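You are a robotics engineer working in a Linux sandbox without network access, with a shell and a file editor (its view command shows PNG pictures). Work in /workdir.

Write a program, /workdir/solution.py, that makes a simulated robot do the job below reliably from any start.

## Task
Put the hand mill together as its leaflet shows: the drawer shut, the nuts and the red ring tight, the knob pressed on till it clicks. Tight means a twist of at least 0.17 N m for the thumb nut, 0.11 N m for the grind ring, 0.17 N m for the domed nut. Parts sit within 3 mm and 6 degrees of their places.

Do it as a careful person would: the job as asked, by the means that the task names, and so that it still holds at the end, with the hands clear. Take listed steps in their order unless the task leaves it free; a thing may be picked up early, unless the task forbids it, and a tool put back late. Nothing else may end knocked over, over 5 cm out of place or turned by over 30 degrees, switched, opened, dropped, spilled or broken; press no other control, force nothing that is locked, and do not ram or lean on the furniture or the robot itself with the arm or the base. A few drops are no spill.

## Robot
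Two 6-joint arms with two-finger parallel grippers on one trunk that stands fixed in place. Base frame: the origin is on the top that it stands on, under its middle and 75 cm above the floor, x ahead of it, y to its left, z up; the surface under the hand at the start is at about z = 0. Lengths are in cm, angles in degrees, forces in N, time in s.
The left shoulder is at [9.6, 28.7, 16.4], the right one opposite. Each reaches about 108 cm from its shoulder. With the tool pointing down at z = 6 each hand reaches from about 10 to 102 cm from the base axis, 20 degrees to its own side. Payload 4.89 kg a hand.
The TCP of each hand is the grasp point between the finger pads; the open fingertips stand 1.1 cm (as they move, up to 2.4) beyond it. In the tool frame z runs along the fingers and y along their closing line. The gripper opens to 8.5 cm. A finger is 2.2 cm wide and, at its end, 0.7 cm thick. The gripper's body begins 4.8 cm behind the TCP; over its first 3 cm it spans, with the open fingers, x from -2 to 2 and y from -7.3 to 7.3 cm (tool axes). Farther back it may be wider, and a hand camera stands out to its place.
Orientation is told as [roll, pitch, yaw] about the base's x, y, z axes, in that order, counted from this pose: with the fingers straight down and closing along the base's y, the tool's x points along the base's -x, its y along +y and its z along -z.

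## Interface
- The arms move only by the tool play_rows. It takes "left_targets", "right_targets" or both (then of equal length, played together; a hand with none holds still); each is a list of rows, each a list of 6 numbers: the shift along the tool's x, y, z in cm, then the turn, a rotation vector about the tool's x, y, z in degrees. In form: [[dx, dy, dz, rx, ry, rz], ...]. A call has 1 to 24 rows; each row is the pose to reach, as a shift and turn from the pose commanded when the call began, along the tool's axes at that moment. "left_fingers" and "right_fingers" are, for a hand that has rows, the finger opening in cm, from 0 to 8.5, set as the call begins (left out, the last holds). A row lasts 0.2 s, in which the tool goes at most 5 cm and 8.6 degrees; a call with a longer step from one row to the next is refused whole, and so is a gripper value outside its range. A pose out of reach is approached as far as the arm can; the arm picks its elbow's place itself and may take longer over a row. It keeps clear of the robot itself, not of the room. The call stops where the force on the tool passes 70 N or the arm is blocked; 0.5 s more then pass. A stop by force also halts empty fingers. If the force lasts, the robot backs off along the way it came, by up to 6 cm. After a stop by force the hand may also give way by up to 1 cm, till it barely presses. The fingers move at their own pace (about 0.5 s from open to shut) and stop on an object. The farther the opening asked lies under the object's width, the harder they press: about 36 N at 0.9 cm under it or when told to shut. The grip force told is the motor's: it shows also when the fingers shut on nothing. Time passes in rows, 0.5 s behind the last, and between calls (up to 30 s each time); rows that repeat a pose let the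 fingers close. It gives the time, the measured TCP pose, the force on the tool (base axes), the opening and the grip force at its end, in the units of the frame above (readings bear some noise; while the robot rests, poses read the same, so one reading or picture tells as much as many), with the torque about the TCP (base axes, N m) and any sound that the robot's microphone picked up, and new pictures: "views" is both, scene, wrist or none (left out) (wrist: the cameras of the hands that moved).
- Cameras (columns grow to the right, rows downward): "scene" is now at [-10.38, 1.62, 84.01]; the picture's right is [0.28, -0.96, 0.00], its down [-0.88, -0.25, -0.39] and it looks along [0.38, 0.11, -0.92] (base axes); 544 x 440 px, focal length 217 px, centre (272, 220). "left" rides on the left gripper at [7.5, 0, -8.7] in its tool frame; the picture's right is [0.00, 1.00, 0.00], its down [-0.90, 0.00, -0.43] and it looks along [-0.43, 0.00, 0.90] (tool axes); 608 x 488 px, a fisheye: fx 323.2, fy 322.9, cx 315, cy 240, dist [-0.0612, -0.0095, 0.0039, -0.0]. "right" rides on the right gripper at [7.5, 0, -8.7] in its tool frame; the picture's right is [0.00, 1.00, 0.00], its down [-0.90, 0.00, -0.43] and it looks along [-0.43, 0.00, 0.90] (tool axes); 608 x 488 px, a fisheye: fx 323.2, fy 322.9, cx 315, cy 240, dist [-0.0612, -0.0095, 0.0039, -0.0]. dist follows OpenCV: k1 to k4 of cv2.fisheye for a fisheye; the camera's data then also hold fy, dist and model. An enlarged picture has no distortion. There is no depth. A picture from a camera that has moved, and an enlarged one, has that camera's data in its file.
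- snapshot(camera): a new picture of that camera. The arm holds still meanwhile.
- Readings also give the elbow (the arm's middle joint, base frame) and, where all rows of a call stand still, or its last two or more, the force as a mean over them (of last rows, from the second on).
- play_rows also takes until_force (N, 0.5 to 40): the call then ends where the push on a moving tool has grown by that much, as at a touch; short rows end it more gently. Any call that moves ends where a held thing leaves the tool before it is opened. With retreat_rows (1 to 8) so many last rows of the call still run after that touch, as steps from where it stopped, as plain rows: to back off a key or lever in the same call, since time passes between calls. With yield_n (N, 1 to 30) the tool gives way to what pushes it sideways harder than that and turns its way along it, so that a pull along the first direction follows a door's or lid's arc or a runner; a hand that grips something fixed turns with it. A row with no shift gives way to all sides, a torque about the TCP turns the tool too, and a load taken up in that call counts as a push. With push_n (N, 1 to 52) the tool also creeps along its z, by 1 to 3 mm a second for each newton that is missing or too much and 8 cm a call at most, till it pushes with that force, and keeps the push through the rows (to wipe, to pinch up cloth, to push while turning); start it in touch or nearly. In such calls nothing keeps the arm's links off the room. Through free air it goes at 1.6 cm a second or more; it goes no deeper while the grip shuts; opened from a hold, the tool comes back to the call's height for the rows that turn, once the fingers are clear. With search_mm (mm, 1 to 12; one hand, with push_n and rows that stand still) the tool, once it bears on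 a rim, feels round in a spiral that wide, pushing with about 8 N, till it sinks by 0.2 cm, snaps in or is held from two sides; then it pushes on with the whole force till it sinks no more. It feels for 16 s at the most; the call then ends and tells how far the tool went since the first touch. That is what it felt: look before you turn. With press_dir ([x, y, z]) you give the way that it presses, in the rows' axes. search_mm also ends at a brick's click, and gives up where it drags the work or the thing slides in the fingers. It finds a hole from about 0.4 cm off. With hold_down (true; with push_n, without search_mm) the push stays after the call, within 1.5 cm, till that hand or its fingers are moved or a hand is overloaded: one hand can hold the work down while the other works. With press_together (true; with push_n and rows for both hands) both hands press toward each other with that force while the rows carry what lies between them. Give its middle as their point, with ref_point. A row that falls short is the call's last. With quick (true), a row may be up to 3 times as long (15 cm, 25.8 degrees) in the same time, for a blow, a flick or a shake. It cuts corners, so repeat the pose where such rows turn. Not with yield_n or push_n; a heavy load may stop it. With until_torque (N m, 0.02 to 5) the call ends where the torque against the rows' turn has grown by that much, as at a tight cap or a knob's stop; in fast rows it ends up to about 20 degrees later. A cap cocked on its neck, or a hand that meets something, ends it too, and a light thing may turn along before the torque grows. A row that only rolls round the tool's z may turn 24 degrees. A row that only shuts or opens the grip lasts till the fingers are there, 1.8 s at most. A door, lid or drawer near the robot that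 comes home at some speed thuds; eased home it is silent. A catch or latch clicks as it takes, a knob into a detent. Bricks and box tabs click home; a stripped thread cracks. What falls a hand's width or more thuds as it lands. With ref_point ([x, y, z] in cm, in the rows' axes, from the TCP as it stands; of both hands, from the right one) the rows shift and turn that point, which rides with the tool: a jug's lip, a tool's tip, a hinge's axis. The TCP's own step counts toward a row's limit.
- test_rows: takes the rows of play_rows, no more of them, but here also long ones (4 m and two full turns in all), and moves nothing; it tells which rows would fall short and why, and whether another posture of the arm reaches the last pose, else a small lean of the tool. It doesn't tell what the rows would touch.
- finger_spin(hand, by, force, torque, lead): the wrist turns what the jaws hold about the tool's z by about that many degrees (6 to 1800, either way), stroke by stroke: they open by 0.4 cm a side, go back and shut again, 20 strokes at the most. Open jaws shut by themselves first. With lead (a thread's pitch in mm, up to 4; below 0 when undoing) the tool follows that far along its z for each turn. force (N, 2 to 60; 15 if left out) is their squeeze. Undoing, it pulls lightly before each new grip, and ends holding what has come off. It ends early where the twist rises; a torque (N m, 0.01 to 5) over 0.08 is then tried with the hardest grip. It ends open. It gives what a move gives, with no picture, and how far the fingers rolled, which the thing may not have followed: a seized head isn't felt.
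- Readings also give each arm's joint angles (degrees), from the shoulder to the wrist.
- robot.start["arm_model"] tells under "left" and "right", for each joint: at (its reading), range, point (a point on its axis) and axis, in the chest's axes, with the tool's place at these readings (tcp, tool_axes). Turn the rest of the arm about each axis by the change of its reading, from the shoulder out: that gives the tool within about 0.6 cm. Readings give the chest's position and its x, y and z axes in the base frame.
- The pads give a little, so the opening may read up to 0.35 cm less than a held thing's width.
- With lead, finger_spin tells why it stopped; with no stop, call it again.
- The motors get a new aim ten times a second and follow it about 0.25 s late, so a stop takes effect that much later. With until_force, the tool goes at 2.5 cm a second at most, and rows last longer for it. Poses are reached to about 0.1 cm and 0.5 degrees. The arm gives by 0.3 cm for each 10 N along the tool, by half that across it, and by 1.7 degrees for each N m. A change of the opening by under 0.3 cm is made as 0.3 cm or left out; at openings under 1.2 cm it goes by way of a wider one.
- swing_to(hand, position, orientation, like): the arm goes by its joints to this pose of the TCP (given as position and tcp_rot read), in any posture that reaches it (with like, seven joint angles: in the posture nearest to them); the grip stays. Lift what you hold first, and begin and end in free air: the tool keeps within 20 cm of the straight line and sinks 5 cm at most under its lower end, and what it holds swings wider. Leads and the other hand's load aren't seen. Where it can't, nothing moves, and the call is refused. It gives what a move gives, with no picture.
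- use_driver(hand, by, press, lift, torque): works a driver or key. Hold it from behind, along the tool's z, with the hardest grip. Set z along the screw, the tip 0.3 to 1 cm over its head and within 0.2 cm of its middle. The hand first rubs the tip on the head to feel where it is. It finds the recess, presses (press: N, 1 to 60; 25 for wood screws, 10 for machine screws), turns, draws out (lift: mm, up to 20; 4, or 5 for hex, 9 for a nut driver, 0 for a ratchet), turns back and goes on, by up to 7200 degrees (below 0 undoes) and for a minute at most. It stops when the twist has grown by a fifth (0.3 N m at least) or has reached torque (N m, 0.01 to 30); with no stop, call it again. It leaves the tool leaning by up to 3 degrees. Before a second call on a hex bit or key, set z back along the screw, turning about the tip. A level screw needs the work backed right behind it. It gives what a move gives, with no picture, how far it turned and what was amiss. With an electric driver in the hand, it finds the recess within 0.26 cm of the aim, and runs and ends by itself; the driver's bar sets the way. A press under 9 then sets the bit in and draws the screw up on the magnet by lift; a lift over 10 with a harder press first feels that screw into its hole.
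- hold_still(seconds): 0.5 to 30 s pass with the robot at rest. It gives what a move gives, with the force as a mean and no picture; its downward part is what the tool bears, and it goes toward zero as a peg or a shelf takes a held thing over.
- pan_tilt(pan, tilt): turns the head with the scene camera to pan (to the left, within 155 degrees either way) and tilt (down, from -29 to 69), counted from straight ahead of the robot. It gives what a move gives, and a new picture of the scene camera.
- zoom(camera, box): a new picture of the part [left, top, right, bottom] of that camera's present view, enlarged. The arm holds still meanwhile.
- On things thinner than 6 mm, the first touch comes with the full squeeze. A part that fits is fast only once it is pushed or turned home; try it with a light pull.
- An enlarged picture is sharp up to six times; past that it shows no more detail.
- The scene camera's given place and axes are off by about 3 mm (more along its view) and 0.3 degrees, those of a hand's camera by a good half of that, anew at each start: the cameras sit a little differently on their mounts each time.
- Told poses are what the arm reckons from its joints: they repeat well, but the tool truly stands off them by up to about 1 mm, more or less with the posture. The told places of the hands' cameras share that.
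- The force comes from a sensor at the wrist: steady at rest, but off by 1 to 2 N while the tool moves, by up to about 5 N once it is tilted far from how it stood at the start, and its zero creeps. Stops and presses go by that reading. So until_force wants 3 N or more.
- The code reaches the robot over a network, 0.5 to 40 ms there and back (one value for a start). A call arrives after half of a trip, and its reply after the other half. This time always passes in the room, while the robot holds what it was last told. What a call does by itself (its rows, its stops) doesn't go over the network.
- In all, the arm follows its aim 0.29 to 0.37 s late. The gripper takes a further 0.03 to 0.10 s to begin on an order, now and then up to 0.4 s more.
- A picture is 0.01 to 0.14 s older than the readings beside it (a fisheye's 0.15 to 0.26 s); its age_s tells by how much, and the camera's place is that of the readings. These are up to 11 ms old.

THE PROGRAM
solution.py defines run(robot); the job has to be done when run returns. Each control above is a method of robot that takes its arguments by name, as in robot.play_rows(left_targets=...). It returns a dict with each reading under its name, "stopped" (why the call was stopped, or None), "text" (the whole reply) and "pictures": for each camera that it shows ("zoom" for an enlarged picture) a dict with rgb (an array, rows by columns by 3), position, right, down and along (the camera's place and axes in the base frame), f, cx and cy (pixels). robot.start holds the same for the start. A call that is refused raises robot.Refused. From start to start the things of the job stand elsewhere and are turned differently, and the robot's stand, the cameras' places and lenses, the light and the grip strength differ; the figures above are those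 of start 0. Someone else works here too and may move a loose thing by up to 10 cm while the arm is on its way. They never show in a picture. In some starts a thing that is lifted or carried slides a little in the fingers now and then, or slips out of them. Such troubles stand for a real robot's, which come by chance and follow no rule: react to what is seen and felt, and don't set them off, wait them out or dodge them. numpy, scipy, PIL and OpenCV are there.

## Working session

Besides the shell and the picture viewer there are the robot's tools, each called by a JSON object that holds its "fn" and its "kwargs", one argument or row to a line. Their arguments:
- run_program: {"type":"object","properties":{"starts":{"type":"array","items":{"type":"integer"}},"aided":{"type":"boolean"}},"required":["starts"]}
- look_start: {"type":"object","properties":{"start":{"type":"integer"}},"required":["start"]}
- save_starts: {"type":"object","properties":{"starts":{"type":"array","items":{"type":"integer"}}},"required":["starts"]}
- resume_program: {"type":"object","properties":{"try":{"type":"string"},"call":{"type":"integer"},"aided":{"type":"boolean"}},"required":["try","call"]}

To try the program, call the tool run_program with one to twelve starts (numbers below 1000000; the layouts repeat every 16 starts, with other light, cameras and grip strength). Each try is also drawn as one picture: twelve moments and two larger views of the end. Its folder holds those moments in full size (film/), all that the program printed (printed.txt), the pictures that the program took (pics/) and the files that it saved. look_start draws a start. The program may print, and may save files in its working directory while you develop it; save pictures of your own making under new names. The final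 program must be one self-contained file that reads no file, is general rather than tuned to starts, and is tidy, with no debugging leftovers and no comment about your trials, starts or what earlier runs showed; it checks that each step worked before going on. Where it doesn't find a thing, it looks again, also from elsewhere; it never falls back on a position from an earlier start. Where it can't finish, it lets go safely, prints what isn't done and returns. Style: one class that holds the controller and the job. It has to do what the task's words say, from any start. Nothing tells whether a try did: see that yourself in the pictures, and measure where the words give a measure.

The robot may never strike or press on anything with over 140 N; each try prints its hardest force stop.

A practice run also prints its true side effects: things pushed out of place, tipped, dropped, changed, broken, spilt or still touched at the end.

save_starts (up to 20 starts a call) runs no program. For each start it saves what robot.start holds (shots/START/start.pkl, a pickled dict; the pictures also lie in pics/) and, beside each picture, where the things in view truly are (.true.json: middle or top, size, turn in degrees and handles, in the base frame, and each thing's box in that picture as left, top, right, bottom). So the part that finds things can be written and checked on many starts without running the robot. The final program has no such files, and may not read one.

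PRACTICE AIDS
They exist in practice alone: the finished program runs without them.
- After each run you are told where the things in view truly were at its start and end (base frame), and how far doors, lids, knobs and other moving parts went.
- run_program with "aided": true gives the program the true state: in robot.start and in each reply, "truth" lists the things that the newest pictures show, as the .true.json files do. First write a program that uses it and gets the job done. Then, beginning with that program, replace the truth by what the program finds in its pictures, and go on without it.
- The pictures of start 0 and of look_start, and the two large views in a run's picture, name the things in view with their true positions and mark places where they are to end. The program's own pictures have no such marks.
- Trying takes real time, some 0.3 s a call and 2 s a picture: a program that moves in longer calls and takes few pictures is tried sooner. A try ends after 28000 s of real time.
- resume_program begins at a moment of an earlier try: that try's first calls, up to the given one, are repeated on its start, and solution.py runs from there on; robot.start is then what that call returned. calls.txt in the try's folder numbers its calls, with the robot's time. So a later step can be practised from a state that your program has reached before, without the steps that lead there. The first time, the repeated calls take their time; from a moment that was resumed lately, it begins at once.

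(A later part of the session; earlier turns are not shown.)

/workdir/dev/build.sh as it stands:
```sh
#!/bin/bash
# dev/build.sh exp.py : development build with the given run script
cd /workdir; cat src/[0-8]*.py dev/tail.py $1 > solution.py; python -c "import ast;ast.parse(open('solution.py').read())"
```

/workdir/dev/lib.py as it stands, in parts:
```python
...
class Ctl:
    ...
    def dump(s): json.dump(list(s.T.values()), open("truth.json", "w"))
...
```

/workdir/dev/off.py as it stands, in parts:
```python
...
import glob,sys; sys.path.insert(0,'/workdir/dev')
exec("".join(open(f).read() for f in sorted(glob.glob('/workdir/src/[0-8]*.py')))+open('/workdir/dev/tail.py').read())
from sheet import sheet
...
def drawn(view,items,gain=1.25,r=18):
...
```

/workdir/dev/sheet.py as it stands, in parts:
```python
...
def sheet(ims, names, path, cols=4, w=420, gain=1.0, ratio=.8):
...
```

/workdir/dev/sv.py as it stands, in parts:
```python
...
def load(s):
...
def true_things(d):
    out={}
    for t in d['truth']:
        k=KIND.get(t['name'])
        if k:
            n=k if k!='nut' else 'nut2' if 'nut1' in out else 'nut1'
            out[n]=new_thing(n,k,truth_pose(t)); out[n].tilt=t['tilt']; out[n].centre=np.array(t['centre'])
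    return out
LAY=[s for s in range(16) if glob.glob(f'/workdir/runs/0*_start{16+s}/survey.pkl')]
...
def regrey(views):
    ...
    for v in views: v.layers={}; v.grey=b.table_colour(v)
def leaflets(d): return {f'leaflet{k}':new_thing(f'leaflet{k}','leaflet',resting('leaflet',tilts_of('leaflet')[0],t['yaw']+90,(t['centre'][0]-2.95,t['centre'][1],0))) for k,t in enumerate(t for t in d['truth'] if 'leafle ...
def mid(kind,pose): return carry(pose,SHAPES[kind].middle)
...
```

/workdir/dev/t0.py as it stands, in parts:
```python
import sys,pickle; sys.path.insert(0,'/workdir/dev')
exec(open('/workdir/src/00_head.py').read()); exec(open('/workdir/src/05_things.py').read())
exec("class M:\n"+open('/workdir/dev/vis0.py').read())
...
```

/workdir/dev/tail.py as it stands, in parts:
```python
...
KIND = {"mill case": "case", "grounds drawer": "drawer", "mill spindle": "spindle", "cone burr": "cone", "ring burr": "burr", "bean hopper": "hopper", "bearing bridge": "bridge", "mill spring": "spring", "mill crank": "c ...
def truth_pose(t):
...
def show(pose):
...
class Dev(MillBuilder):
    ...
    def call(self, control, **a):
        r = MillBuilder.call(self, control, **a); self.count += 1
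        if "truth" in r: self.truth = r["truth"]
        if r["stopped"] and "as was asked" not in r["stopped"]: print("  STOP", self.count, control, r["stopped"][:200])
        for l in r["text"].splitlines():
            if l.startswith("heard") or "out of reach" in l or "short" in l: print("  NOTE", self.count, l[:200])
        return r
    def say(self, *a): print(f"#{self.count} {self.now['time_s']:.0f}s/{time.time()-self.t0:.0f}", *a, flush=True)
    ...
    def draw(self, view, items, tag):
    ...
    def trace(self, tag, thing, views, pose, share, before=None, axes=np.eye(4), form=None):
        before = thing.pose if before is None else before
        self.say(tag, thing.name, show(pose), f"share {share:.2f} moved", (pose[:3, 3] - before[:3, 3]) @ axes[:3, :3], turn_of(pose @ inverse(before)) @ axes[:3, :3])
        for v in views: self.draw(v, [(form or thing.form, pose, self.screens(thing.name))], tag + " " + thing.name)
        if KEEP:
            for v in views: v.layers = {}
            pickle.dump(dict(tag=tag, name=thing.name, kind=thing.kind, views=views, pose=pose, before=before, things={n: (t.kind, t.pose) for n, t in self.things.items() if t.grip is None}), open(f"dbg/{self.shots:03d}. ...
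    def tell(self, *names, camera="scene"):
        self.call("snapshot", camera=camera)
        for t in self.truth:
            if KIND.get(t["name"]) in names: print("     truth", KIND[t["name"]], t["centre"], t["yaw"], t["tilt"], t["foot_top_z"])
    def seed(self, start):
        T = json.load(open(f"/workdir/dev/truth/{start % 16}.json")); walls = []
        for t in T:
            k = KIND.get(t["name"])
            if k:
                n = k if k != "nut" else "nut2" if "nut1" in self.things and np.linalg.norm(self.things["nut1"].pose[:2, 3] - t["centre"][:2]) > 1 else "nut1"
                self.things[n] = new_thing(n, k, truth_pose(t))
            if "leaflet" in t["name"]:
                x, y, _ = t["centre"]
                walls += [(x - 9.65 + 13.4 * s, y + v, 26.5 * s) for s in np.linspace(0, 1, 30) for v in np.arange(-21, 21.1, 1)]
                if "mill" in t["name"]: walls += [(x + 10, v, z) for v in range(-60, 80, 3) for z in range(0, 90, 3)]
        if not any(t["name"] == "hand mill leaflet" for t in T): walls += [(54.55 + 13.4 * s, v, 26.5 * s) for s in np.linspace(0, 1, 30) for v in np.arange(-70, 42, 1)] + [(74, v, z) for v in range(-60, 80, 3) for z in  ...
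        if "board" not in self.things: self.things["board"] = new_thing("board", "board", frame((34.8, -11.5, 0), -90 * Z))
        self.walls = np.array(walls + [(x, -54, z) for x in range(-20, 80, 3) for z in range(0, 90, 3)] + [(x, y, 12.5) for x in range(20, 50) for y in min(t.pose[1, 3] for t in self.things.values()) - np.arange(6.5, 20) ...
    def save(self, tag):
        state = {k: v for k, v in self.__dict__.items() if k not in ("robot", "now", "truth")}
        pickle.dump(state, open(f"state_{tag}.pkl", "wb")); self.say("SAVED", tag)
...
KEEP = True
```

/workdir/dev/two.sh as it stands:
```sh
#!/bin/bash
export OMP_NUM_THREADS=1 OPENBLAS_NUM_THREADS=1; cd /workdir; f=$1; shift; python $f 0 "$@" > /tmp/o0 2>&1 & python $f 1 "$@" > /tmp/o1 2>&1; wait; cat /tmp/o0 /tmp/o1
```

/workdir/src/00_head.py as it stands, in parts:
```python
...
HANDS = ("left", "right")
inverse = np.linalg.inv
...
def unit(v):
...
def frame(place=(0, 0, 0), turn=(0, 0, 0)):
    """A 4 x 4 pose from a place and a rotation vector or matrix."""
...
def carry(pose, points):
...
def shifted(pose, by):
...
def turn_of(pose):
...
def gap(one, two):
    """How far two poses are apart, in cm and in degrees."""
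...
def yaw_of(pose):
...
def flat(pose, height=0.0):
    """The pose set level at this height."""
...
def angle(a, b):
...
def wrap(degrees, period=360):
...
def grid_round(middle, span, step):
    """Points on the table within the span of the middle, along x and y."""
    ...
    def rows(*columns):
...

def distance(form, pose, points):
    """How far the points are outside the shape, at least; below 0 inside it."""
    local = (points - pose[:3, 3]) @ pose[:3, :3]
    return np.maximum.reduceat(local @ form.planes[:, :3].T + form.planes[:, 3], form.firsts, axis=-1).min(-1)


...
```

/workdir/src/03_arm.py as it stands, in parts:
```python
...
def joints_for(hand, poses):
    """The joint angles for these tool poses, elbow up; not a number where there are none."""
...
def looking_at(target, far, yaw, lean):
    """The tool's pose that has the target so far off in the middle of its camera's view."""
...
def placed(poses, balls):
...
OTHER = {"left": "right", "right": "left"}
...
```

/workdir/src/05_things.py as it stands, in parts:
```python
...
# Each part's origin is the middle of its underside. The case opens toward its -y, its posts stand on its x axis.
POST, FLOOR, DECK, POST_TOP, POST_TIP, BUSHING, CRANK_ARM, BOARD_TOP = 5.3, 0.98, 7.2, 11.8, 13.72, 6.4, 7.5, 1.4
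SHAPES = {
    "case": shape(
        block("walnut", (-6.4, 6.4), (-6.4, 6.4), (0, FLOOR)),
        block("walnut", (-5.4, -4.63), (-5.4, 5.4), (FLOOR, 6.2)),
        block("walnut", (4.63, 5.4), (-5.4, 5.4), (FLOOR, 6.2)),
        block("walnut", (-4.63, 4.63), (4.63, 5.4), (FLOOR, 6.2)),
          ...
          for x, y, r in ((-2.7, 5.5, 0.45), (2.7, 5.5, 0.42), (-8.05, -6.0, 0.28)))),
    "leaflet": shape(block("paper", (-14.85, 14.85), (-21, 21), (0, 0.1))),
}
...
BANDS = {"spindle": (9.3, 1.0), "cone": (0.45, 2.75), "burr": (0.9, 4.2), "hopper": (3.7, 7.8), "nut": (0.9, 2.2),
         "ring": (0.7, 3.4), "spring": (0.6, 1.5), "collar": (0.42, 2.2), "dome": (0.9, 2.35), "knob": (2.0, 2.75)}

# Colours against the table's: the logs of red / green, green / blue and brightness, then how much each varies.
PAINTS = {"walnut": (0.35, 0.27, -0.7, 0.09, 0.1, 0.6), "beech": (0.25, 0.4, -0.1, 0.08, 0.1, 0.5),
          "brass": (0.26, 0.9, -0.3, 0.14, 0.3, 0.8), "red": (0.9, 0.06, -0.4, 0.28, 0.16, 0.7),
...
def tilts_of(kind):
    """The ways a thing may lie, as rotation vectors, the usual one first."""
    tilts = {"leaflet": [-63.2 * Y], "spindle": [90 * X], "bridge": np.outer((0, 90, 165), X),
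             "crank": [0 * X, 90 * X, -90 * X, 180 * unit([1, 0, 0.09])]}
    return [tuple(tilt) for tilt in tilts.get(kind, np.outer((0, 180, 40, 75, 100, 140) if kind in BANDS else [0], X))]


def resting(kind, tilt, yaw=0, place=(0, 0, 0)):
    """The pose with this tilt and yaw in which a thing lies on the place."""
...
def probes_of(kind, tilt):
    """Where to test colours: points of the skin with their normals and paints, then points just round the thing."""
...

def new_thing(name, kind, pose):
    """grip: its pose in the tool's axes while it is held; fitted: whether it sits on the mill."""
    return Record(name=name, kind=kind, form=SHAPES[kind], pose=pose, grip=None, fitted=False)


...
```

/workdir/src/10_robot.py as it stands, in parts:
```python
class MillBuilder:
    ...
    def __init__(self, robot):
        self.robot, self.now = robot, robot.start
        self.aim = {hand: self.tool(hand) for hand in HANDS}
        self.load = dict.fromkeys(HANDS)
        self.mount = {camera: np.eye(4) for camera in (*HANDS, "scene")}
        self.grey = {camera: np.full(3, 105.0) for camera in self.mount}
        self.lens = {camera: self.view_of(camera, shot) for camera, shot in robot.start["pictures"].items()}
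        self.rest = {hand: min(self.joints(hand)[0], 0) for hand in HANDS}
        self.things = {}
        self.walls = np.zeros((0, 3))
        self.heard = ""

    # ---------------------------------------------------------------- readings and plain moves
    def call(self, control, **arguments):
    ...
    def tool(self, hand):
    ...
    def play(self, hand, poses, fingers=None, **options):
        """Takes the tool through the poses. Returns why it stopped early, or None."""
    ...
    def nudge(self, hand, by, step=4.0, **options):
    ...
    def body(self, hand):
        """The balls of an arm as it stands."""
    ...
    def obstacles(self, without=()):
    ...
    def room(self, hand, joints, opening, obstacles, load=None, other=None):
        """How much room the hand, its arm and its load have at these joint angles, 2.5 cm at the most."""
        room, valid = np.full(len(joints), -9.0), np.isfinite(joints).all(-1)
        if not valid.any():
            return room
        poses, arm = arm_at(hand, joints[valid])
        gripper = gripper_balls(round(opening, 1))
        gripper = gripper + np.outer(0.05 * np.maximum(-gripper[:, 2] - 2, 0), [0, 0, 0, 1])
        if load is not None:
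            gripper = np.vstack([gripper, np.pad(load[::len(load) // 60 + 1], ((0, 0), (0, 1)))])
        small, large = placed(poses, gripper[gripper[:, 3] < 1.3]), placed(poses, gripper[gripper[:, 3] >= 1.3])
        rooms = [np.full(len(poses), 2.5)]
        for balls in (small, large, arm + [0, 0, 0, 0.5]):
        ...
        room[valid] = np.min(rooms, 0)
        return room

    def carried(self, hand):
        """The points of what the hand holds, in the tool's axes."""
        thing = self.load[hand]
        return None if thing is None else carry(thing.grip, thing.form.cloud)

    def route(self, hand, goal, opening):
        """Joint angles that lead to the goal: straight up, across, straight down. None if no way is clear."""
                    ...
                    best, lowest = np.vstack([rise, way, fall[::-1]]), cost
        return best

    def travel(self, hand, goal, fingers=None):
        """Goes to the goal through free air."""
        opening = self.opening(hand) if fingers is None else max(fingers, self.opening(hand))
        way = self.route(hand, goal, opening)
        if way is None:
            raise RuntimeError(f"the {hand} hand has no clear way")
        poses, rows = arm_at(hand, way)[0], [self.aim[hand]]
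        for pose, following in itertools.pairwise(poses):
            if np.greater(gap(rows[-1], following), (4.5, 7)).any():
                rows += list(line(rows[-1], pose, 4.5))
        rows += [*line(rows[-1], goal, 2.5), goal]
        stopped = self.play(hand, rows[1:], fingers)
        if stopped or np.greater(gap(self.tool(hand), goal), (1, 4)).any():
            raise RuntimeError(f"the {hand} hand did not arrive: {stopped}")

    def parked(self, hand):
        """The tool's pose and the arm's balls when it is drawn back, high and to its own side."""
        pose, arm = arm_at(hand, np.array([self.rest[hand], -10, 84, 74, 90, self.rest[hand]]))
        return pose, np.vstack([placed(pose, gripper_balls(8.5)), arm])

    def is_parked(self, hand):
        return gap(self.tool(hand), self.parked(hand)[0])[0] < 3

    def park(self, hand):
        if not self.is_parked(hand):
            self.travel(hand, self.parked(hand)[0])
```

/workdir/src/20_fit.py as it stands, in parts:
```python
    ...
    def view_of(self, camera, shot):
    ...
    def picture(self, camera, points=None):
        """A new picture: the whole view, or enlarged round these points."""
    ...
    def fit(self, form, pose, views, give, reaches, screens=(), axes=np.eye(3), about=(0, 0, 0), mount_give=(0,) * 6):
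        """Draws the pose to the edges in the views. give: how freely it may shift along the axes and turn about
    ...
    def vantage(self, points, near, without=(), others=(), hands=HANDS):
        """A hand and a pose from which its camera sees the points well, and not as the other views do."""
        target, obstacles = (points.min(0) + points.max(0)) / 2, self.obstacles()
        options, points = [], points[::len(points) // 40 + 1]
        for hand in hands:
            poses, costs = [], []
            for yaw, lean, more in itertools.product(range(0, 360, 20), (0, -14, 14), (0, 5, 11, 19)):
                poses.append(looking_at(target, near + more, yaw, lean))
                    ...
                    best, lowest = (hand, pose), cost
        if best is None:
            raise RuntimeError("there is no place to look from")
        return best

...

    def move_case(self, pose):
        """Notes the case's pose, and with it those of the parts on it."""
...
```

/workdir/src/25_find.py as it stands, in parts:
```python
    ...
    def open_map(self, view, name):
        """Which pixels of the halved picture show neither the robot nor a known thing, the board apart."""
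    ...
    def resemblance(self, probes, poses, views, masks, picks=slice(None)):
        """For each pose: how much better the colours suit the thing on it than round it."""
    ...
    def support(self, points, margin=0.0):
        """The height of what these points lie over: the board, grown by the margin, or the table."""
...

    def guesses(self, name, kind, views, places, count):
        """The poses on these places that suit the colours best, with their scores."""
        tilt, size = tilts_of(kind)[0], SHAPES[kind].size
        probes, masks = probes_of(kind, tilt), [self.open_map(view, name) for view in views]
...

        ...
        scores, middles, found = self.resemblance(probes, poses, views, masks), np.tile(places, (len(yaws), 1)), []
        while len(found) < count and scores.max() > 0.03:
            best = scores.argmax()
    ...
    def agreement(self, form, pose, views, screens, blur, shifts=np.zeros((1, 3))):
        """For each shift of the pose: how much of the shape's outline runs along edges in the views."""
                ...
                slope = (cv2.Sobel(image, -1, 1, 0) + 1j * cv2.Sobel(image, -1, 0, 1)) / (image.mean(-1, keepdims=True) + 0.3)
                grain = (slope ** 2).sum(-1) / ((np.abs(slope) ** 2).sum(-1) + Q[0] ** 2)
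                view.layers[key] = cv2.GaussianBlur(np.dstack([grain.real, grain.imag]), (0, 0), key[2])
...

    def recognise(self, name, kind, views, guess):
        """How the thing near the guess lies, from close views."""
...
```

```bash
cd /workdir && cp -r src /tmp/src_before && python - <<'E'
import re
def sub(path, old, new, count=1):
    s=open(path).read(); assert s.count(old)>=1,(path,old); open(path,'w').write(s.replace(old,new,count))

# ---- head: well spread marks of a shape
sub('src/00_head.py','''def distance(form, pose, points):''','''def thinned(points, count):
    """So many of the points, spread evenly, and how far the others lie from them at most."""
    picks, gaps = [], np.full(len(points), np.inf)
    while len(picks) < count:
        picks.append(points[gaps.argmax()])
        gaps = np.minimum(gaps, np.linalg.norm(points - picks[-1], axis=1))
    return np.array(picks), gaps.max()


def distance(form, pose, points):''')

# ---- things
sub('src/05_things.py','''
# Colours against''','''# The parts in the leaflet's order: where each sits along the case's x, the height of its seat, how far above
# the seat it may come to rest when it is put on, and the height of the tip or hole that it has to find.
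PLACES = {"spindle": (0, 5.4, 0, BUSHING), "cone": (0, 6.6, 0.5, SPINDLE_TIP), "burr": (0, 6.6, 0.1, SPINDLE_TIP),
          "hopper": (0, 7.6, 0, SPINDLE_TIP), "bridge": (0, POST_TOP, 0, SPINDLE_TIP),
          "first nut": (POST, 12.6, 0.6, POST_TIP), "second nut": (-POST, 12.6, 0.6, POST_TIP),
          "ring": (0, 12.7, 0.4, SPINDLE_TIP), "spring": (0, 14.1, 0, SPINDLE_TIP), "collar": (0, 15.25, 0, SPINDLE_TIP),
          "crank": (0, 16.25, 0.05, SPINDLE_TIP), "dome": (0, 17.0, 0.6, SPINDLE_TIP), "knob": (CRANK_ARM, 17.0, 0, 18.4)}
DRAWER_SHUT = frame((0, -0.28, FLOOR))
# The pitch of each thread, and the twist in N m that counts as tight.
THREADS = {"nut": (0.1, 0.17), "ring": (0.15, 0.11), "dome": (0.1, 0.17)}
REVERSIBLE = ("spring", "collar")
# The parts in the order of search, the most striking first, with the agreement of edges to be expected of each.
CLARITY = {"spindle": 0.5, "drawer": 1.6, "hopper": 1.5, "ring": 1.0, "bridge": 0.9, "crank": 0.7, "burr": 1.3, "knob": 0.55,
           "first nut": 0.7, "second nut": 0.7, "collar": 1.2, "cone": 0.9, "dome": 0.55, "spring": 0.75}

# Colours against''')
sub('src/05_things.py','''POST, FLOOR, DECK, POST_TOP, POST_TIP, BUSHING, CRANK_ARM, BOARD_TOP = 5.3, 0.98, 7.2, 11.8, 13.72, 6.4, 7.5, 1.4
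''','''POST, CRANK_ARM, BOARD_TOP = 5.3, 7.5, 1.4
FLOOR, BUSHING, DECK, POST_TOP, POST_TIP, SPINDLE_TIP = 0.98, 6.4, 7.2, 11.8, 13.72, 18.2
SPINDLE_STAND = frame((8.0, 5.5, 0.4))
''')
sub('src/05_things.py','''def new_thing(name, kind, pose):
    """grip: its pose in the tool's axes while it is held; fitted: whether it sits on the mill."""
    return Record(name=name, kind=kind, form=SHAPES[kind], pose=pose, grip=None, fitted=False)
''','''def kind_of(name):
    return name.split()[-1]


def new_thing(name, pose):
    """grip: its pose in the tool's axes while it is held; fitted: whether it sits on the mill."""
    return Record(name=name, kind=kind_of(name), form=SHAPES[kind_of(name)], pose=pose, grip=None, fitted=False)


def tilt_of(pose):
    return angle(pose[:3, 2], Z)


def tidied(kind, pose):
    """The same pose of a round part, with its x axis level and, if it is alike at both ends, its z axis upward."""
    if kind not in BANDS:
        return pose
    axis, middle = pose[:3, 2] * (-1 if kind in REVERSIBLE and pose[2, 2] < 0 else 1), SHAPES[kind].middle
    across = unit(np.cross(Z, axis) + 1e-9 * X)
    return frame(carry(pose, middle), np.column_stack([across, np.cross(axis, across), axis])) @ frame(-middle)


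@functools.cache
def load_balls(kind):
    points, radius = thinned(SHAPES[kind].cloud, 70)
    return np.column_stack([points, np.full(len(points), radius / 2)])
''')

# ---- robot
sub('src/10_robot.py','''        self.things = {}
        self.walls = np.zeros((0, 3))
        self.heard = ""
''','''        self.way_out = dict.fromkeys(HANDS)
        self.things, self.last_seen = {}, {}
        self.walls, self.right_edge = np.zeros((0, 3)), np.inf
        self.crank_yaw, self.heard = 0, ""
''')
sub('src/10_robot.py','''            gripper = np.vstack([gripper, np.pad(load[::len(load) // 60 + 1], ((0, 0), (0, 1)))])''','''            gripper = np.vstack([gripper, load])''')
sub('src/10_robot.py','''        """The points of what the hand holds, in the tool's axes."""
        thing = self.load[hand]
        return None if thing is None else carry(thing.grip, thing.form.cloud)''','''        """The balls of what the hand holds, in the tool's axes."""
        thing = self.load[hand]
        return None if thing is None else placed(thing.grip, load_balls(thing.kind))''')
sub('src/10_robot.py','''    def travel(self, hand, goal, fingers=None):
        """Goes to the goal through free air."""
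        opening = self.opening(hand) if fingers is None else max(fingers, self.opening(hand))
        way = self.route(hand, goal, opening)
        if way is None:
            raise RuntimeError(f"the {hand} hand has no clear way")
''','''    def travel(self, hand, goal, fingers=None, needed=True):
        """Goes to the goal through free air. Unless it is needed, it may return False for want of a way."""
        way = self.route(hand, goal, max(fingers or 0, self.opening(hand)))
        if way is None:
            if needed:
                raise RuntimeError(f"the {hand} hand has no clear way")
            return False
''')
sub('src/10_robot.py','''        stopped = self.play(hand, rows[1:], fingers)
        if stopped or np.greater(gap(self.tool(hand), goal), (1, 4)).any():
            raise RuntimeError(f"the {hand} hand did not arrive: {stopped}")
''','''        self.way_out[hand] = None
        stopped = self.play(hand, rows[1:], fingers)
        if stopped or np.greater(gap(self.tool(hand), goal), (1, 4)).any():
            raise RuntimeError(f"the {hand} hand did not arrive: {stopped}")
        self.way_out[hand] = goal[:3, 3]
        return True

    def back_out(self, hand):
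        """Goes straight back to where the hand's last travel ended."""
        if self.way_out[hand] is not None:
            self.nudge(hand, self.way_out[hand] - self.aim[hand][:3, 3], 1.2)
''')

# ---- fit
s=open('src/20_fit.py').read()
a=s.index('        if best is None:\n            raise RuntimeError("there is no place to look from")'); b=s.index('    def move_case')
s=s[:a]+'''        return best

    def look(self, points, near, without=(), others=(), hands=HANDS):
        """An enlarged picture of the points by one of the hands, or None if neither gets there."""
        while hands and (found := self.vantage(points, near, without, others, hands)):
            hand, pose = found
            self.park(OTHER[hand])
            if self.travel(hand, pose, 8.5, needed=False):
                return self.picture(hand, points)
            hands = set(hands) - {hand}
        return None

    def calibrate(self, hand):
        """Finds how the hand's camera sits on its mount, and which way the case faces, from views all round it."""
        case, views, fits = self.things["case"], [], []
        self.park(OTHER[hand])
        for yaw, lean in ((-140, -18), (-70, 5), (0, -25), (70, 0), (140, -18)):
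            for far, less, turn in itertools.product((24, 31, 38), (1, 0.4, -0.3), (0, 20, -20)):
                pose = looking_at(carry(case.pose, DECK * Z), far, yaw + turn, lean * less)
                room = self.room(hand, joints_for(hand, [pose]), 8.5, self.obstacles(), None, self.body(OTHER[hand]))[0]
                if room > 1.5 and self.travel(hand, pose, 8.5, needed=False):
                    views.append(self.picture(hand, carry(case.pose, case.form.corners)))
                    break
        if len(views) < 3:
            raise RuntimeError(f"the {hand} hand does not get round the case")
        give, screens = (1, 1, 0.03, 0.05, 0.05, 3), self.screens("case")
        for quarter in range(0, 360, 90):
            copies = [Record(**vars(view)) for view in views]
            pose, _ = self.fit(case.form, case.pose @ frame(turn=quarter * Z), copies, give, (1.3, 0.9, 0.6, 0.4), screens)
            pose, share = self.fit(case.form, flat(pose), copies, give, (0.4, 0.3, 0.2, 0.15, 0.1, 0.08, 0.06), screens,
                                   mount_give=(0.2, 0.2, 0.2, 0.25, 0.25, 0.25))
            fits.append((self.agreement(case.form, pose, copies, screens, 0)[0], share, pose, copies))
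        self.say("quarters", np.array([one[:2] for one in fits]).T.flatten())
        _, share, pose, views = max(fits, key=lambda one: one[0])
        self.trace("calibrated", case, views, pose, share)
        if share < 0.35:
            raise RuntimeError(f"the {hand} camera could not be checked on the case")
        self.mount[hand] = inverse(views[0].told) @ views[0].pose
        self.move_case(pose)

'''+s[b:]
s=s.replace("(0, -14, 14), (0, 5, 11, 19))","(0, -14, 14, -28), (0, 5, 11, 19))").replace("points[::len(points) // 40 + 1]","thinned(points, 30)[0]")
s=s.replace('''"""A hand and a pose from which its camera sees the points well, and not as the other views do."""''','''"""A hand and a pose from which its camera sees the points well, and not as the other views do; or None."""''')
open('src/20_fit.py','w').write(s)

# ---- find
s=open('src/25_find.py').read()
s=s.replace("Q[0] ** 2","0.2 ** 2").replace("Q[1] *","0.15 *")
s=s.replace('''    def guesses(self, name, kind, views, places, count):
        """The poses on these places that suit the colours best, with their scores."""
        tilt, size = tilts_of(kind)[0], SHAPES[kind].size''','''    def guesses(self, name, views, places):
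        """The poses on these places that suit the colours best, with their scores."""
        kind = kind_of(name)
        tilt, size = tilts_of(kind)[0], SHAPES[kind].size''')
s=s.replace("while len(found) < count and scores.max() > 0.03:","while len(found) < 8 and scores.max() > max([0.03, *(0.3 * score for score, _ in found)]):")
a=s.index('    def recognise')
s=s[:a]+'''    def candidates(self, name, views, middles, span):
        """Poses within the span of the middles where the thing may lie, the likeliest first."""
        kind, ranked = kind_of(name), []
        form, middles = SHAPES[kind], np.array(middles)
        places = grid_round((middles.min(0) + middles.max(0)) / 2, np.ptp(middles, axis=0) / 2 + span,
                            np.clip(form.size / 5, 0.4, 1))
        reaches = np.multiply((1, 0.6, 0.4, 0.3), np.interp(form.size, (2.5, 4.5, 11), (0.7, 1.3, 2)))
        for score, pose in self.guesses(name, views, places):
            give = (1, 1, 0.02, 0.1, 0.1, 0 if kind in BANDS and form.size < 5 else 8)
            pose, share = self.fit(form, pose, views, give, reaches, self.screens(name), about=form.middle)
            ranked.append((share * score ** 0.5, pose))
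        self.say("candidates", name, *[f"{show(pose)} {rank:.2f}" for rank, pose in sorted(ranked, key=lambda one: -one[0])[:4]])
        return [pose for _, pose in sorted(ranked, key=lambda one: -one[0])]

    def postures(self, kind, guess):
        """The ways in which a thing may lie at the guess, and whether its tilt is loose in each."""
        place = carry(guess, SHAPES[kind].middle)
        if kind == "spindle" and tilt_of(guess) < 10:
            return [(guess, False)]
        postures = []
        for tilt, height in itertools.product(tilts_of(kind), {float(self.support(place, margin)) for margin in (-1.5, 1.0)}):
            loose = np.linalg.norm(tilt) % 180 > 1 or kind == "crank" and any(tilt)
            yaws = (range(0, 360, 22 if loose else 360) if kind in BANDS and kind != "spindle" else
                    yaw_of(guess) + np.add.outer(np.arange(0, 360, 90), (-5, -2, 0, 2, 5)).flatten())
            postures += [(resting(kind, tilt, yaw, (*place[:2], height)), loose) for yaw in yaws]
        return postures

    def recognise(self, name, views, guess):
        """How the thing near the guess lies, from close views: its pose, the agreement of its edges,
        and its lead over any other way to lie."""
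        kind, screens, starts, found = kind_of(name), self.screens(name), {False: [], True: []}, []
        form = SHAPES[kind]
        for pose, loose in self.postures(kind, guess):
            shifts = np.vstack([grid_round((0, 0), 1.2 + form.size / 9, 0.12) + up * Z for up in (0, 0.25)[:1 + loose]])
            scores = self.agreement(form, pose, views, screens, 0.06, shifts)
            starts[loose].append((scores.max(), shifted(pose, shifts[scores.argmax()])))
        for loose, count in ((False, 5), (True, 8)):
            spin = 0 if kind in BANDS and not loose else 5
            give = (0.3, 0.3, 0.3, 10, 10, spin) if loose else (0.3, 0.3, 0.02, 0.1, 0.1, spin)
            for _, pose in sorted(starts[loose], key=lambda one: -one[0])[:count]:
                pose, _ = self.fit(form, pose, views, give, (0.2, 0.15, 0.1, 0.1, 0.07, 0.06), screens, about=form.middle)
                score = self.agreement(form, pose, views, screens, 0)[0]
                found.append((score * (0.88 if loose else 1), tidied(kind, pose)))
        score, pose = max(found, key=lambda one: one[0])
        axis = 0 if kind in ("drawer", "crank") else 2
        rivals = [other for other, rival in found if angle(rival[:3, axis], pose[:3, axis]) > 20]
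        colour = self.resemblance(probes_of(kind, tilts_of(kind)[0]), pose[None], views, [self.open_map(v, name) for v in views])
        return Record(pose=pose, score=score / CLARITY[name], lead=1 - max(rivals, default=0) / max(score, 0.01), colour=colour[0])
'''
open('src/25_find.py','w').write(s)
E
cat > src/30_survey.py <<'E'

    # ---------------------------------------------------------------- the survey of the table
    def foot(self):
        """The x at which the leaflet stands on the table."""
        leaflet = self.things["leaflet"]
        return carry(leaflet.pose, leaflet.form.corners)[:, 0].min()

    def fence(self):
        """Walls to keep off: the room's, the row in which the leaflets stand, and a lid over the neighbour's work.
        The last two give way where a part has been seen."""
        foot = self.foot()
        places = np.array([carry(thing.pose, thing.form.middle) for name, thing in self.things.items() if name != "leaflet"])
        self.right_edge = min(self.right_edge, self.things["board"].pose[1, 3] - 17, places[:, 1].min() - 6.5)
        ys = np.arange(-70.0, 110)
        ys = ys[(np.abs(ys - self.things["leaflet"].pose[1, 3]) > 21)
                & (np.abs(ys - places[places[:, 0] > foot - 3, 1:2]) > 11).all(0)]
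        self.walls = np.array([(foot + z / 2, y, z) for y in ys for z in range(28)]
                              + [(foot + 20, y, z) for y in range(-60, 100, 3) for z in range(0, 90, 3)]
                              + [(x, -54, z) for x in range(-20, 80, 3) for z in range(0, 90, 3)]
                              + [(foot - back, self.right_edge - y, 12.5) for back in range(5, 36) for y in range(14)])

    def overview(self, pan, tilt):
        """Whole pictures of the head and of both parked hands."""
        for hand in HANDS:
            self.park(hand)
        self.lens["scene"] = self.view_of("scene", self.call("pan_tilt", pan=pan, tilt=tilt)["pictures"]["scene"])
        return [self.lens["scene"], *(self.picture(hand) for hand in HANDS)]

    def find_workplace(self):
        """Finds the case, the board and the leaflet, and checks both hands' cameras on the case."""
        views, wanted = [], {"case", "board", "leaflet"}
        for pan, tilt in ((15, 66), (40, 55), (-10, 55)):
            views += self.overview(pan, tilt)
            self.things = {}
            for name, middle, span in (("case", (32, 15), (34, 45)), ("board", (32, 0), (34, 45)), ("leaflet", (62, 15), (18, 30))):
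                if poses := self.candidates(name, views, [middle], span):
                    self.things[name] = new_thing(name, poses[0])
                    self.trace("wide", self.things[name], views, poses[0], 0)
            if wanted <= set(self.things):
                self.fence()
                for hand in HANDS:
                    self.calibrate(hand)
                return
        raise RuntimeError(f"not found: {', '.join(wanted - set(self.things))}")

    def inspect(self, name, guess):
        """Looks at the guess closely from two sides, and from more while it is in doubt how the thing lies."""
        form, views, found = SHAPES[kind_of(name)], [], None
        while len(views) < 4 and (len(views) < 2 or found.score > 0.6 and found.lead < 0.12):
            view = self.look(carry(guess, form.corners), 21 + form.size, [name], views, [v.camera for v in views[:1]] or HANDS)
            if view is None:
                break
            views.append(view)
            if len(views) > 1:
                found = self.recognise(name, views, guess)
                self.judge(name, views, guess, found)
        return found

    def find(self, name, guesses):
        """Inspects the guesses till one of them clearly is the thing, or takes the best that is good enough."""
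        best = None
        for guess in guesses[:4]:
            found = self.inspect(name, guess)
            if found and found.score > (best.score if best else 0.65) and found.colour > 0.02:
                best = found
                if best.score > 0.9:
                    break
        if best:
            self.things[name] = new_thing(name, best.pose)
            self.fence()

    def spindle_stands(self, views):
        """Where the spindle may stand in the board, the likelier first. That also tells which way the board lies."""
        board = self.things["board"]
        pose, _ = self.fit(board.form, board.pose, views, (1, 1, 0.02, 0.05, 0.05, 3), (1.2, 0.8, 0.5, 0.3, 0.2), self.screens("board"))
        poses = [flat(pose), flat(pose) @ frame(turn=180 * Z)]
        scores = [self.agreement(SHAPES["spindle"], pose @ SPINDLE_STAND, views, self.screens("spindle"), 0.1,
                                 grid_round((0, 0), 0.5, 0.1)).max() for pose in poses]
        self.say("stands", show(pose), np.array(scores))
        board.pose = poses[np.argmax(scores)]
        return [board.pose @ SPINDLE_STAND]

    def search(self, names, middles):
        """Looks over the table round the middles for those parts that are not known, if need be from two sides."""
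        span, others = (14.5, 16), [[self.lens["scene"]] for _ in middles]
        for _ in range(2):
            if set(names) <= set(self.things):
                return
            views = []
            for middle, earlier in zip(middles, others):
                if view := self.look(grid_round(middle, span, 4.8) + Z, 36, others=earlier):
                    views.append(view)
                    earlier[:] = [view]
            self.keep("tiles", views)
            for name in names:
                if name == "spindle" and name not in self.things:
                    self.find(name, self.spindle_stands(views))
                if name not in self.things:
                    self.find(name, self.candidates(name, views, middles, np.add(span, 4)))

    def search_table(self):
        """Searches the whole workplace for all parts that are not known."""
        corner = np.array([self.foot(), self.things["board"].pose[1, 3]])
        self.search(CLARITY, corner + [(-37.5, -9), (-8.5, -9), (-8.5, 22.5), (-8.5, 54), (-37.5, 54), (-37.5, 22.5)])

    def forget(self, name, place):
        """Notes that a part is no longer where it was known to be."""
        del self.things[name]
        self.last_seen[name] = place[:2]

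    def located(self, name):
        """The part; if it is not known, it is searched for, first where it was last seen."""
        if name not in self.things and name in self.last_seen:
            self.search([name], [self.last_seen[name]])
        if name not in self.things:
            self.search_table()
        if name not in self.things:
            raise RuntimeError(f"the {name} is nowhere to be seen")
        return self.things[name]
E
python - <<'E'
s=open('/workdir/dev/tail.py').read()
s=s.replace('''n = k if k != "nut" else "nut2" if "nut1" in self.things and np.linalg.norm(self.things["nut1"].pose[:2, 3] - t["centre"][:2]) > 1 else "nut1"
                self.things[n] = new_thing(n, k, truth_pose(t))''','''n = k if k != "nut" else "second nut" if "first nut" in self.things else "first nut"
                self.things[n] = new_thing(n, truth_pose(t))''')
a=s.index('            if "leaflet" in t["name"]:'); b=s.index('    def save(')
s=s[:a]+'''            if t["name"] == "hand mill leaflet": self.things["leaflet"] = new_thing("leaflet", resting("leaflet", tilts_of("leaflet")[0], t["yaw"] + 90, (t["centre"][0] - 2.95, t["centre"][1], 0)))
        self.fence()
    def keep(self, tag, views, **more):
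        self.shots += 1; os.makedirs("dbg", exist_ok=True)
        if KEEP: pickle.dump(dict(tag=tag, views=[Record(**{**vars(v), "layers": {}}) for v in views], things={n: t.pose for n, t in self.things.items() if t.grip is None}, **more), open(f"dbg/{self.shots:03d}_{tag.replace(' ', '_')}.pkl", "wb"))
    def nearest_truth(self, kind, pose):
        c = carry(pose, SHAPES[kind].middle); T = [t for t in getattr(self, "truth", []) if KIND.get(t["name"]) == kind]
        if not T: return ""
        t = min(T, key=lambda t: np.linalg.norm(t["centre"] - c)); return f"| true err {np.array(t['centre']) - c} yaw {t['yaw']:.0f} tilt {t['tilt']}"
    def judge(self, name, views, guess, f):
        self.say("judge", name, len(views), views[0].camera[0], show(f.pose), f"score {f.score:.2f} lead {f.lead:.2f} colour {f.colour:.2f}", self.nearest_truth(kind_of(name), f.pose))
        for v in views[-2 if len(views) == 2 else -1:]: self.draw(v, [(SHAPES[kind_of(name)], f.pose, self.screens(name))], "judge " + name)
        self.keep("judge " + name, views, name=name, guess=guess, found=f, truth=getattr(self, "truth", None))
'''+s[b:]
a=s.index('        if KEEP:\n            for v in views: v.layers'); b=s.index('    def tell(')
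s=s[:a]+'        self.keep(tag + " " + thing.name, views, name=thing.name, pose=pose, before=before, truth=getattr(self, "truth", None))\n'+s[b:]
s=s.replace('''turn_of(pose @ inverse(before)) @ axes[:3, :3])''','''turn_of(pose @ inverse(before)) @ axes[:3, :3], self.nearest_truth(thing.kind, pose))''')
s=s.replace('''if "truth" in r: self.truth = r["truth"]''','''if "truth" in r and r.get("pictures"): self.truth = r["truth"]''')
open('/workdir/dev/tail.py','w').write(s)
E
cat > dev/e7.py <<'E'
def run(robot):
    b = Dev(robot)
    try:
        b.find_workplace(); b.search_table(); b.save("survey")
    except RuntimeError as e: traceback.print_exc()
    b.say("missing", set(CLARITY) - set(b.things))
E
dev/build.sh dev/e7.py && sed -n '/def paint_maps/,/def open_map/p' src/25_find.py | head -3; cat > dev/t16.py <<'E'
exec(open('/workdir/dev/sv.py').read())
for s in LAY[int(sys.argv[1])::2]:
    d=load(s); regrey(d['start']+d['wide']); T={t['name']:t for t in d['truth']}; b.things={}; b.say=lambda *a:None; out=[f"L{s}"]; t0=time.time()
    for name, middle, span, tn in (("case", (32, 15), (34, 45),"mill case"), ("board", (32, 0), (34, 45),"mill parts board"), ("leaflet", (62, 15), (18, 30),"hand mill leaflet")):
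        p=b.candidates(name,d['wide'],[middle],span)
        if not p: out.append(name+" MISS"); continue
        b.things[name]=new_thing(name,p[0]); c=mid(name,p[0]); out.append(f"{name} {(c-T[tn]['centre'])[:2]+[2.95*(name=='leaflet'),0]} {wrap(yaw_of(p[0])-T[tn]['yaw']-90*(name=='leaflet')):.0f}")
    print(*out,f"{time.time()-t0:.0f}s",flush=True)
E
dev/two.sh dev/t16.py
```

```text
    def paint_maps(self, view):
        """How much the pixels of the halved picture look like each paint. Grey ones have to stand out as well."""
        if "paints" not in view.layers:
L0 case [ 0.03 -0.15] 1 board [-0.03  0.19] 180 leaflet [ 1.27 -0.05] 1 2s
L2 case [ 0.04 -0.23] 180 board [-0.03  0.16] 180 leaflet [ 0.3  -0.14] -1 2s
L4 case [-0.08 -0.14] 0 board [ 0.04 -0.08] -0 leaflet [ 1.3  -0.02] -0 2s
L6 case [0.1  0.21] -0 board [0.2  0.27] 0 leaflet [1.36 0.35] 1 2s
L8 case [-0.07 -0.05] 3 board [-0.3  -0.21] -180 leaflet [0.52 0.01] -0 2s
L10 case [ 0.02 -0.34] 90 board [ 0.08 -0.15] 180 leaflet [ 0.75 -0.22] 0 2s
L13 case [0.18 0.11] -179 board [0.21 0.13] 0 leaflet [1.14 0.3 ] 2 2s
L15 case [ 0.17 -0.06] 179 board [0.14 0.1 ] -0 leaflet [0.91 0.04] 1 2s
L1 case [-0.27 -0.08] 1 board [0.16 0.01] -0 leaflet [ 1.22 -0.11] -1 2s
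L3 case [0.22 0.04] -180 board [-0.04  0.09] 180 leaflet [1.44 0.29] -1 2s
L5 case [-0.16 -0.11] -90 board [ 0.06 -0.08] 0 leaflet [ 1.1  -0.13] -0 2s
L7 case [0.24 0.35] 90 board [0.1  0.46] -0 leaflet [1.12 0.24] 0 2s
L9 case [0.19 0.07] -1 board [0.58 0.16] 0 leaflet [1.31 0.38] 1 2s
L11 case [ 0.13 -0.17] -179 board [-0.   -0.04] -0 leaflet [ 1.13 -0.05] 1 2s
L14 case [-0.23 -0.34] 90 board [-0.27 -0.3 ] 180 leaflet [0.96 0.05] 1 2s
```

```bash
cd /workdir && cat > dev/t17.py <<'E'
exec(open('/workdir/dev/sv.py').read())
d=load(0); regrey(d['start']+d['wide']+d['hand']); b.things={}; b.say=lambda *a:None
p=b.candidates('leaflet',d['wide'],[(62,15)],(18,30))[0]; F=SHAPES['leaflet']; t=[x for x in leaflets(d).values() if abs(x.pose[1,3]-13)<3][0].pose
V=d['wide'][:2]+d['hand'][1:4]
q,sh=b.fit(F,p,d['wide']+d['hand'],(1,1,1,.1,4,3),(1,.6,.4,.3,.2)); print(show(p),show(t),show(q),sh,carry(q,F.corners).min(0),carry(q,F.corners).max(0))
sheet([drawn(v,[(F,t)],r=24) for v in V],list('abcde'),'pics/a.png',cols=3,w=500,ratio=.9)
E
python dev/t17.py
```

```text
Traceback (most recent call last):
  File "/workdir/dev/t17.py", line 3, in <module>
    p=b.candidates('leaflet',d['wide'],[(62,15)],(18,30))[0]; F=SHAPES['leaflet']; t=[x for x in leaflets(d).values() if abs(x.pose[1,3]-13)<3][0].pose
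                                                                                                 ~~~~~~~~^^^
  File "<string>", line 17, in leaflets
TypeError: new_thing() takes 2 positional arguments but 3 were given
```

View /workdir/pics/a.png

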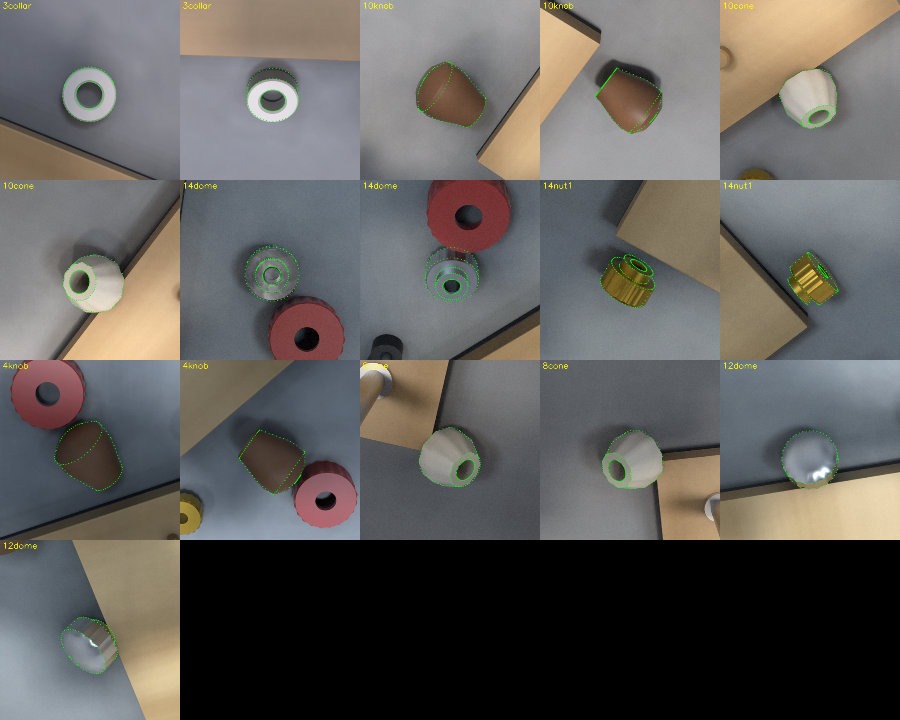

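```bash
cd /workdir && sed -i "s/n=k if k!='nut' else 'nut2' if 'nut1' in out else 'nut1'/n=k if k!='nut' else 'second nut' if 'first nut' in out else 'first nut'/; s/new_thing(n,k,truth_pose(t))/new_thing(n,truth_pose(t))/; s/f'leaflet{k}':new_thing(f'leaflet{k}','leaflet',/f'{k} leaflet':new_thing(f'{k} leaflet',/" dev/sv.py && python dev/t17.py
```

```text
[62.57 12.95 13.26 y1.2 t63.2] [61.29 13.00 13.25 y0.0 t63.2] [62.22 12.84 13.69 y0.1 t60.2] 0.5453497194050386 [54.64 -8.17  0.72] [69.71 33.84 26.71]
```

View /workdir/pics/a.png

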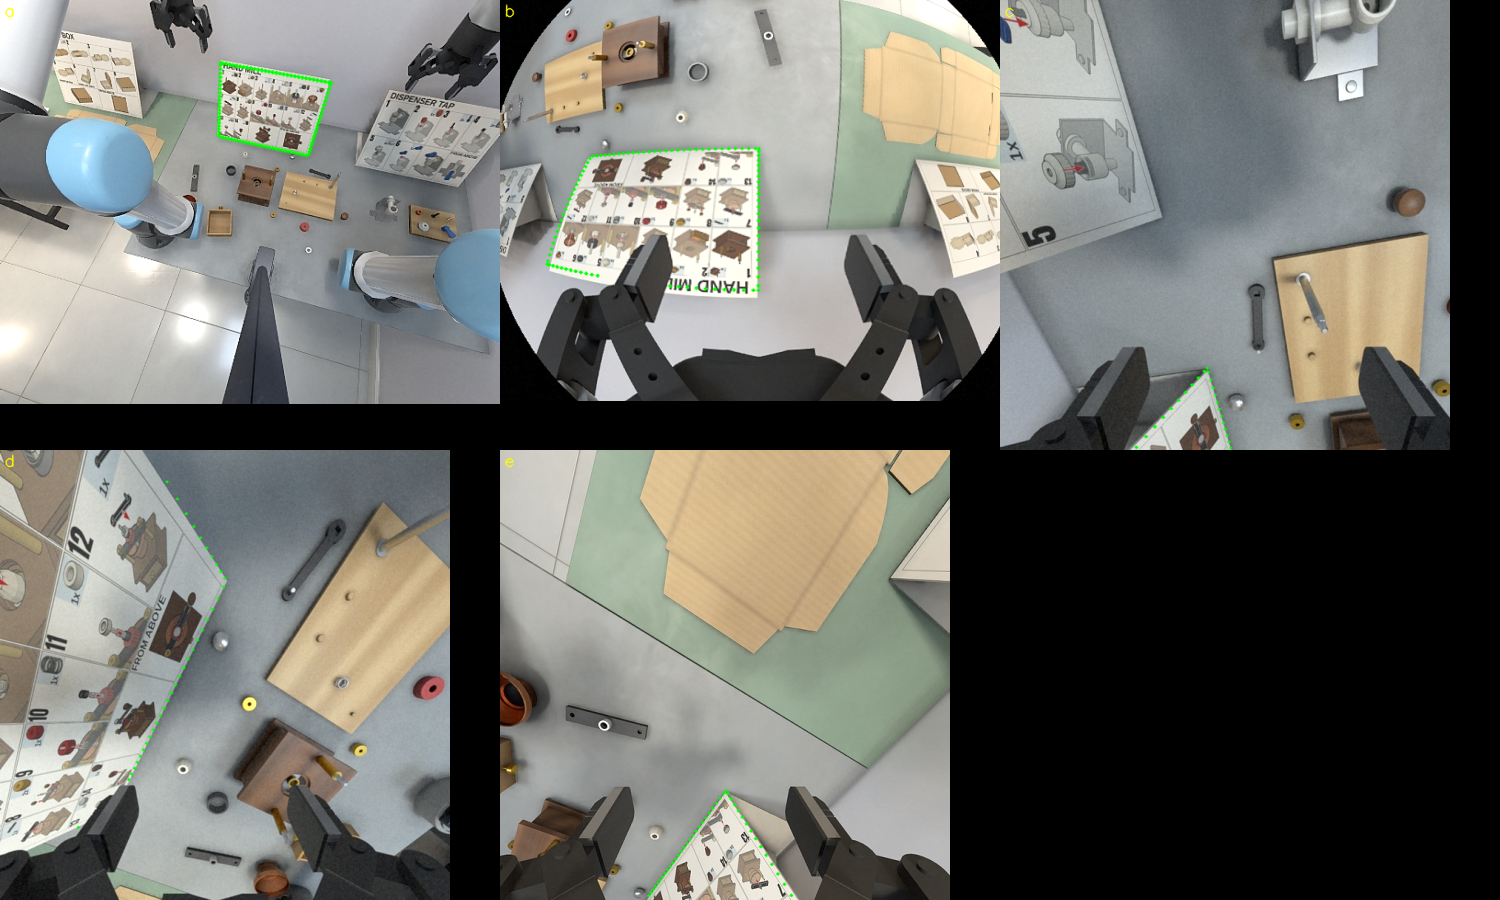

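```bash
cd /workdir && sed -i 's/(-14.85, 14.85), (-21, 21)/(-15.25, 15.25), (-21, 21)/; s/\[-63.2 \* Y\]/[-60 * Y]/' src/05_things.py && sed -i 's/(foot + z \/ 2, y, z)/(foot + 0.55 * z, y, z)/' src/30_survey.py && sed -i 's/-2\.95/-2.0/; s/- 2\.95/- 2.0/' dev/sv.py dev/tail.py && sed -i 's/2\.95/2.0/' dev/t16.py && dev/two.sh dev/t16.py | sed 's/.*leaflet//' | tr '\n' ';' ; dev/build.sh dev/e7.py
```

```text
 [ 0.04 -0.11] 0 3s; [ 0.04 -0.08] -0 2s; [-0.11 -0.01] 0 2s; [0.25 0.18] 0 2s; [-0.2   0.01] -0 2s; [ 0.03 -0.24] -0 2s; [0.02 0.26] 1 2s; [-0.16  0.02] -0 2s; [-0.16 -0.14] -1 2s; [0.37 0.27] -1 2s; [-0.2  -0.13] 0 2s; [-0.08  0.04] 0 2s; [0.55 0.3 ] 2 2s; [0.06 0.03] 0 2s; [-0.13 -0.04] -0 2s;
```

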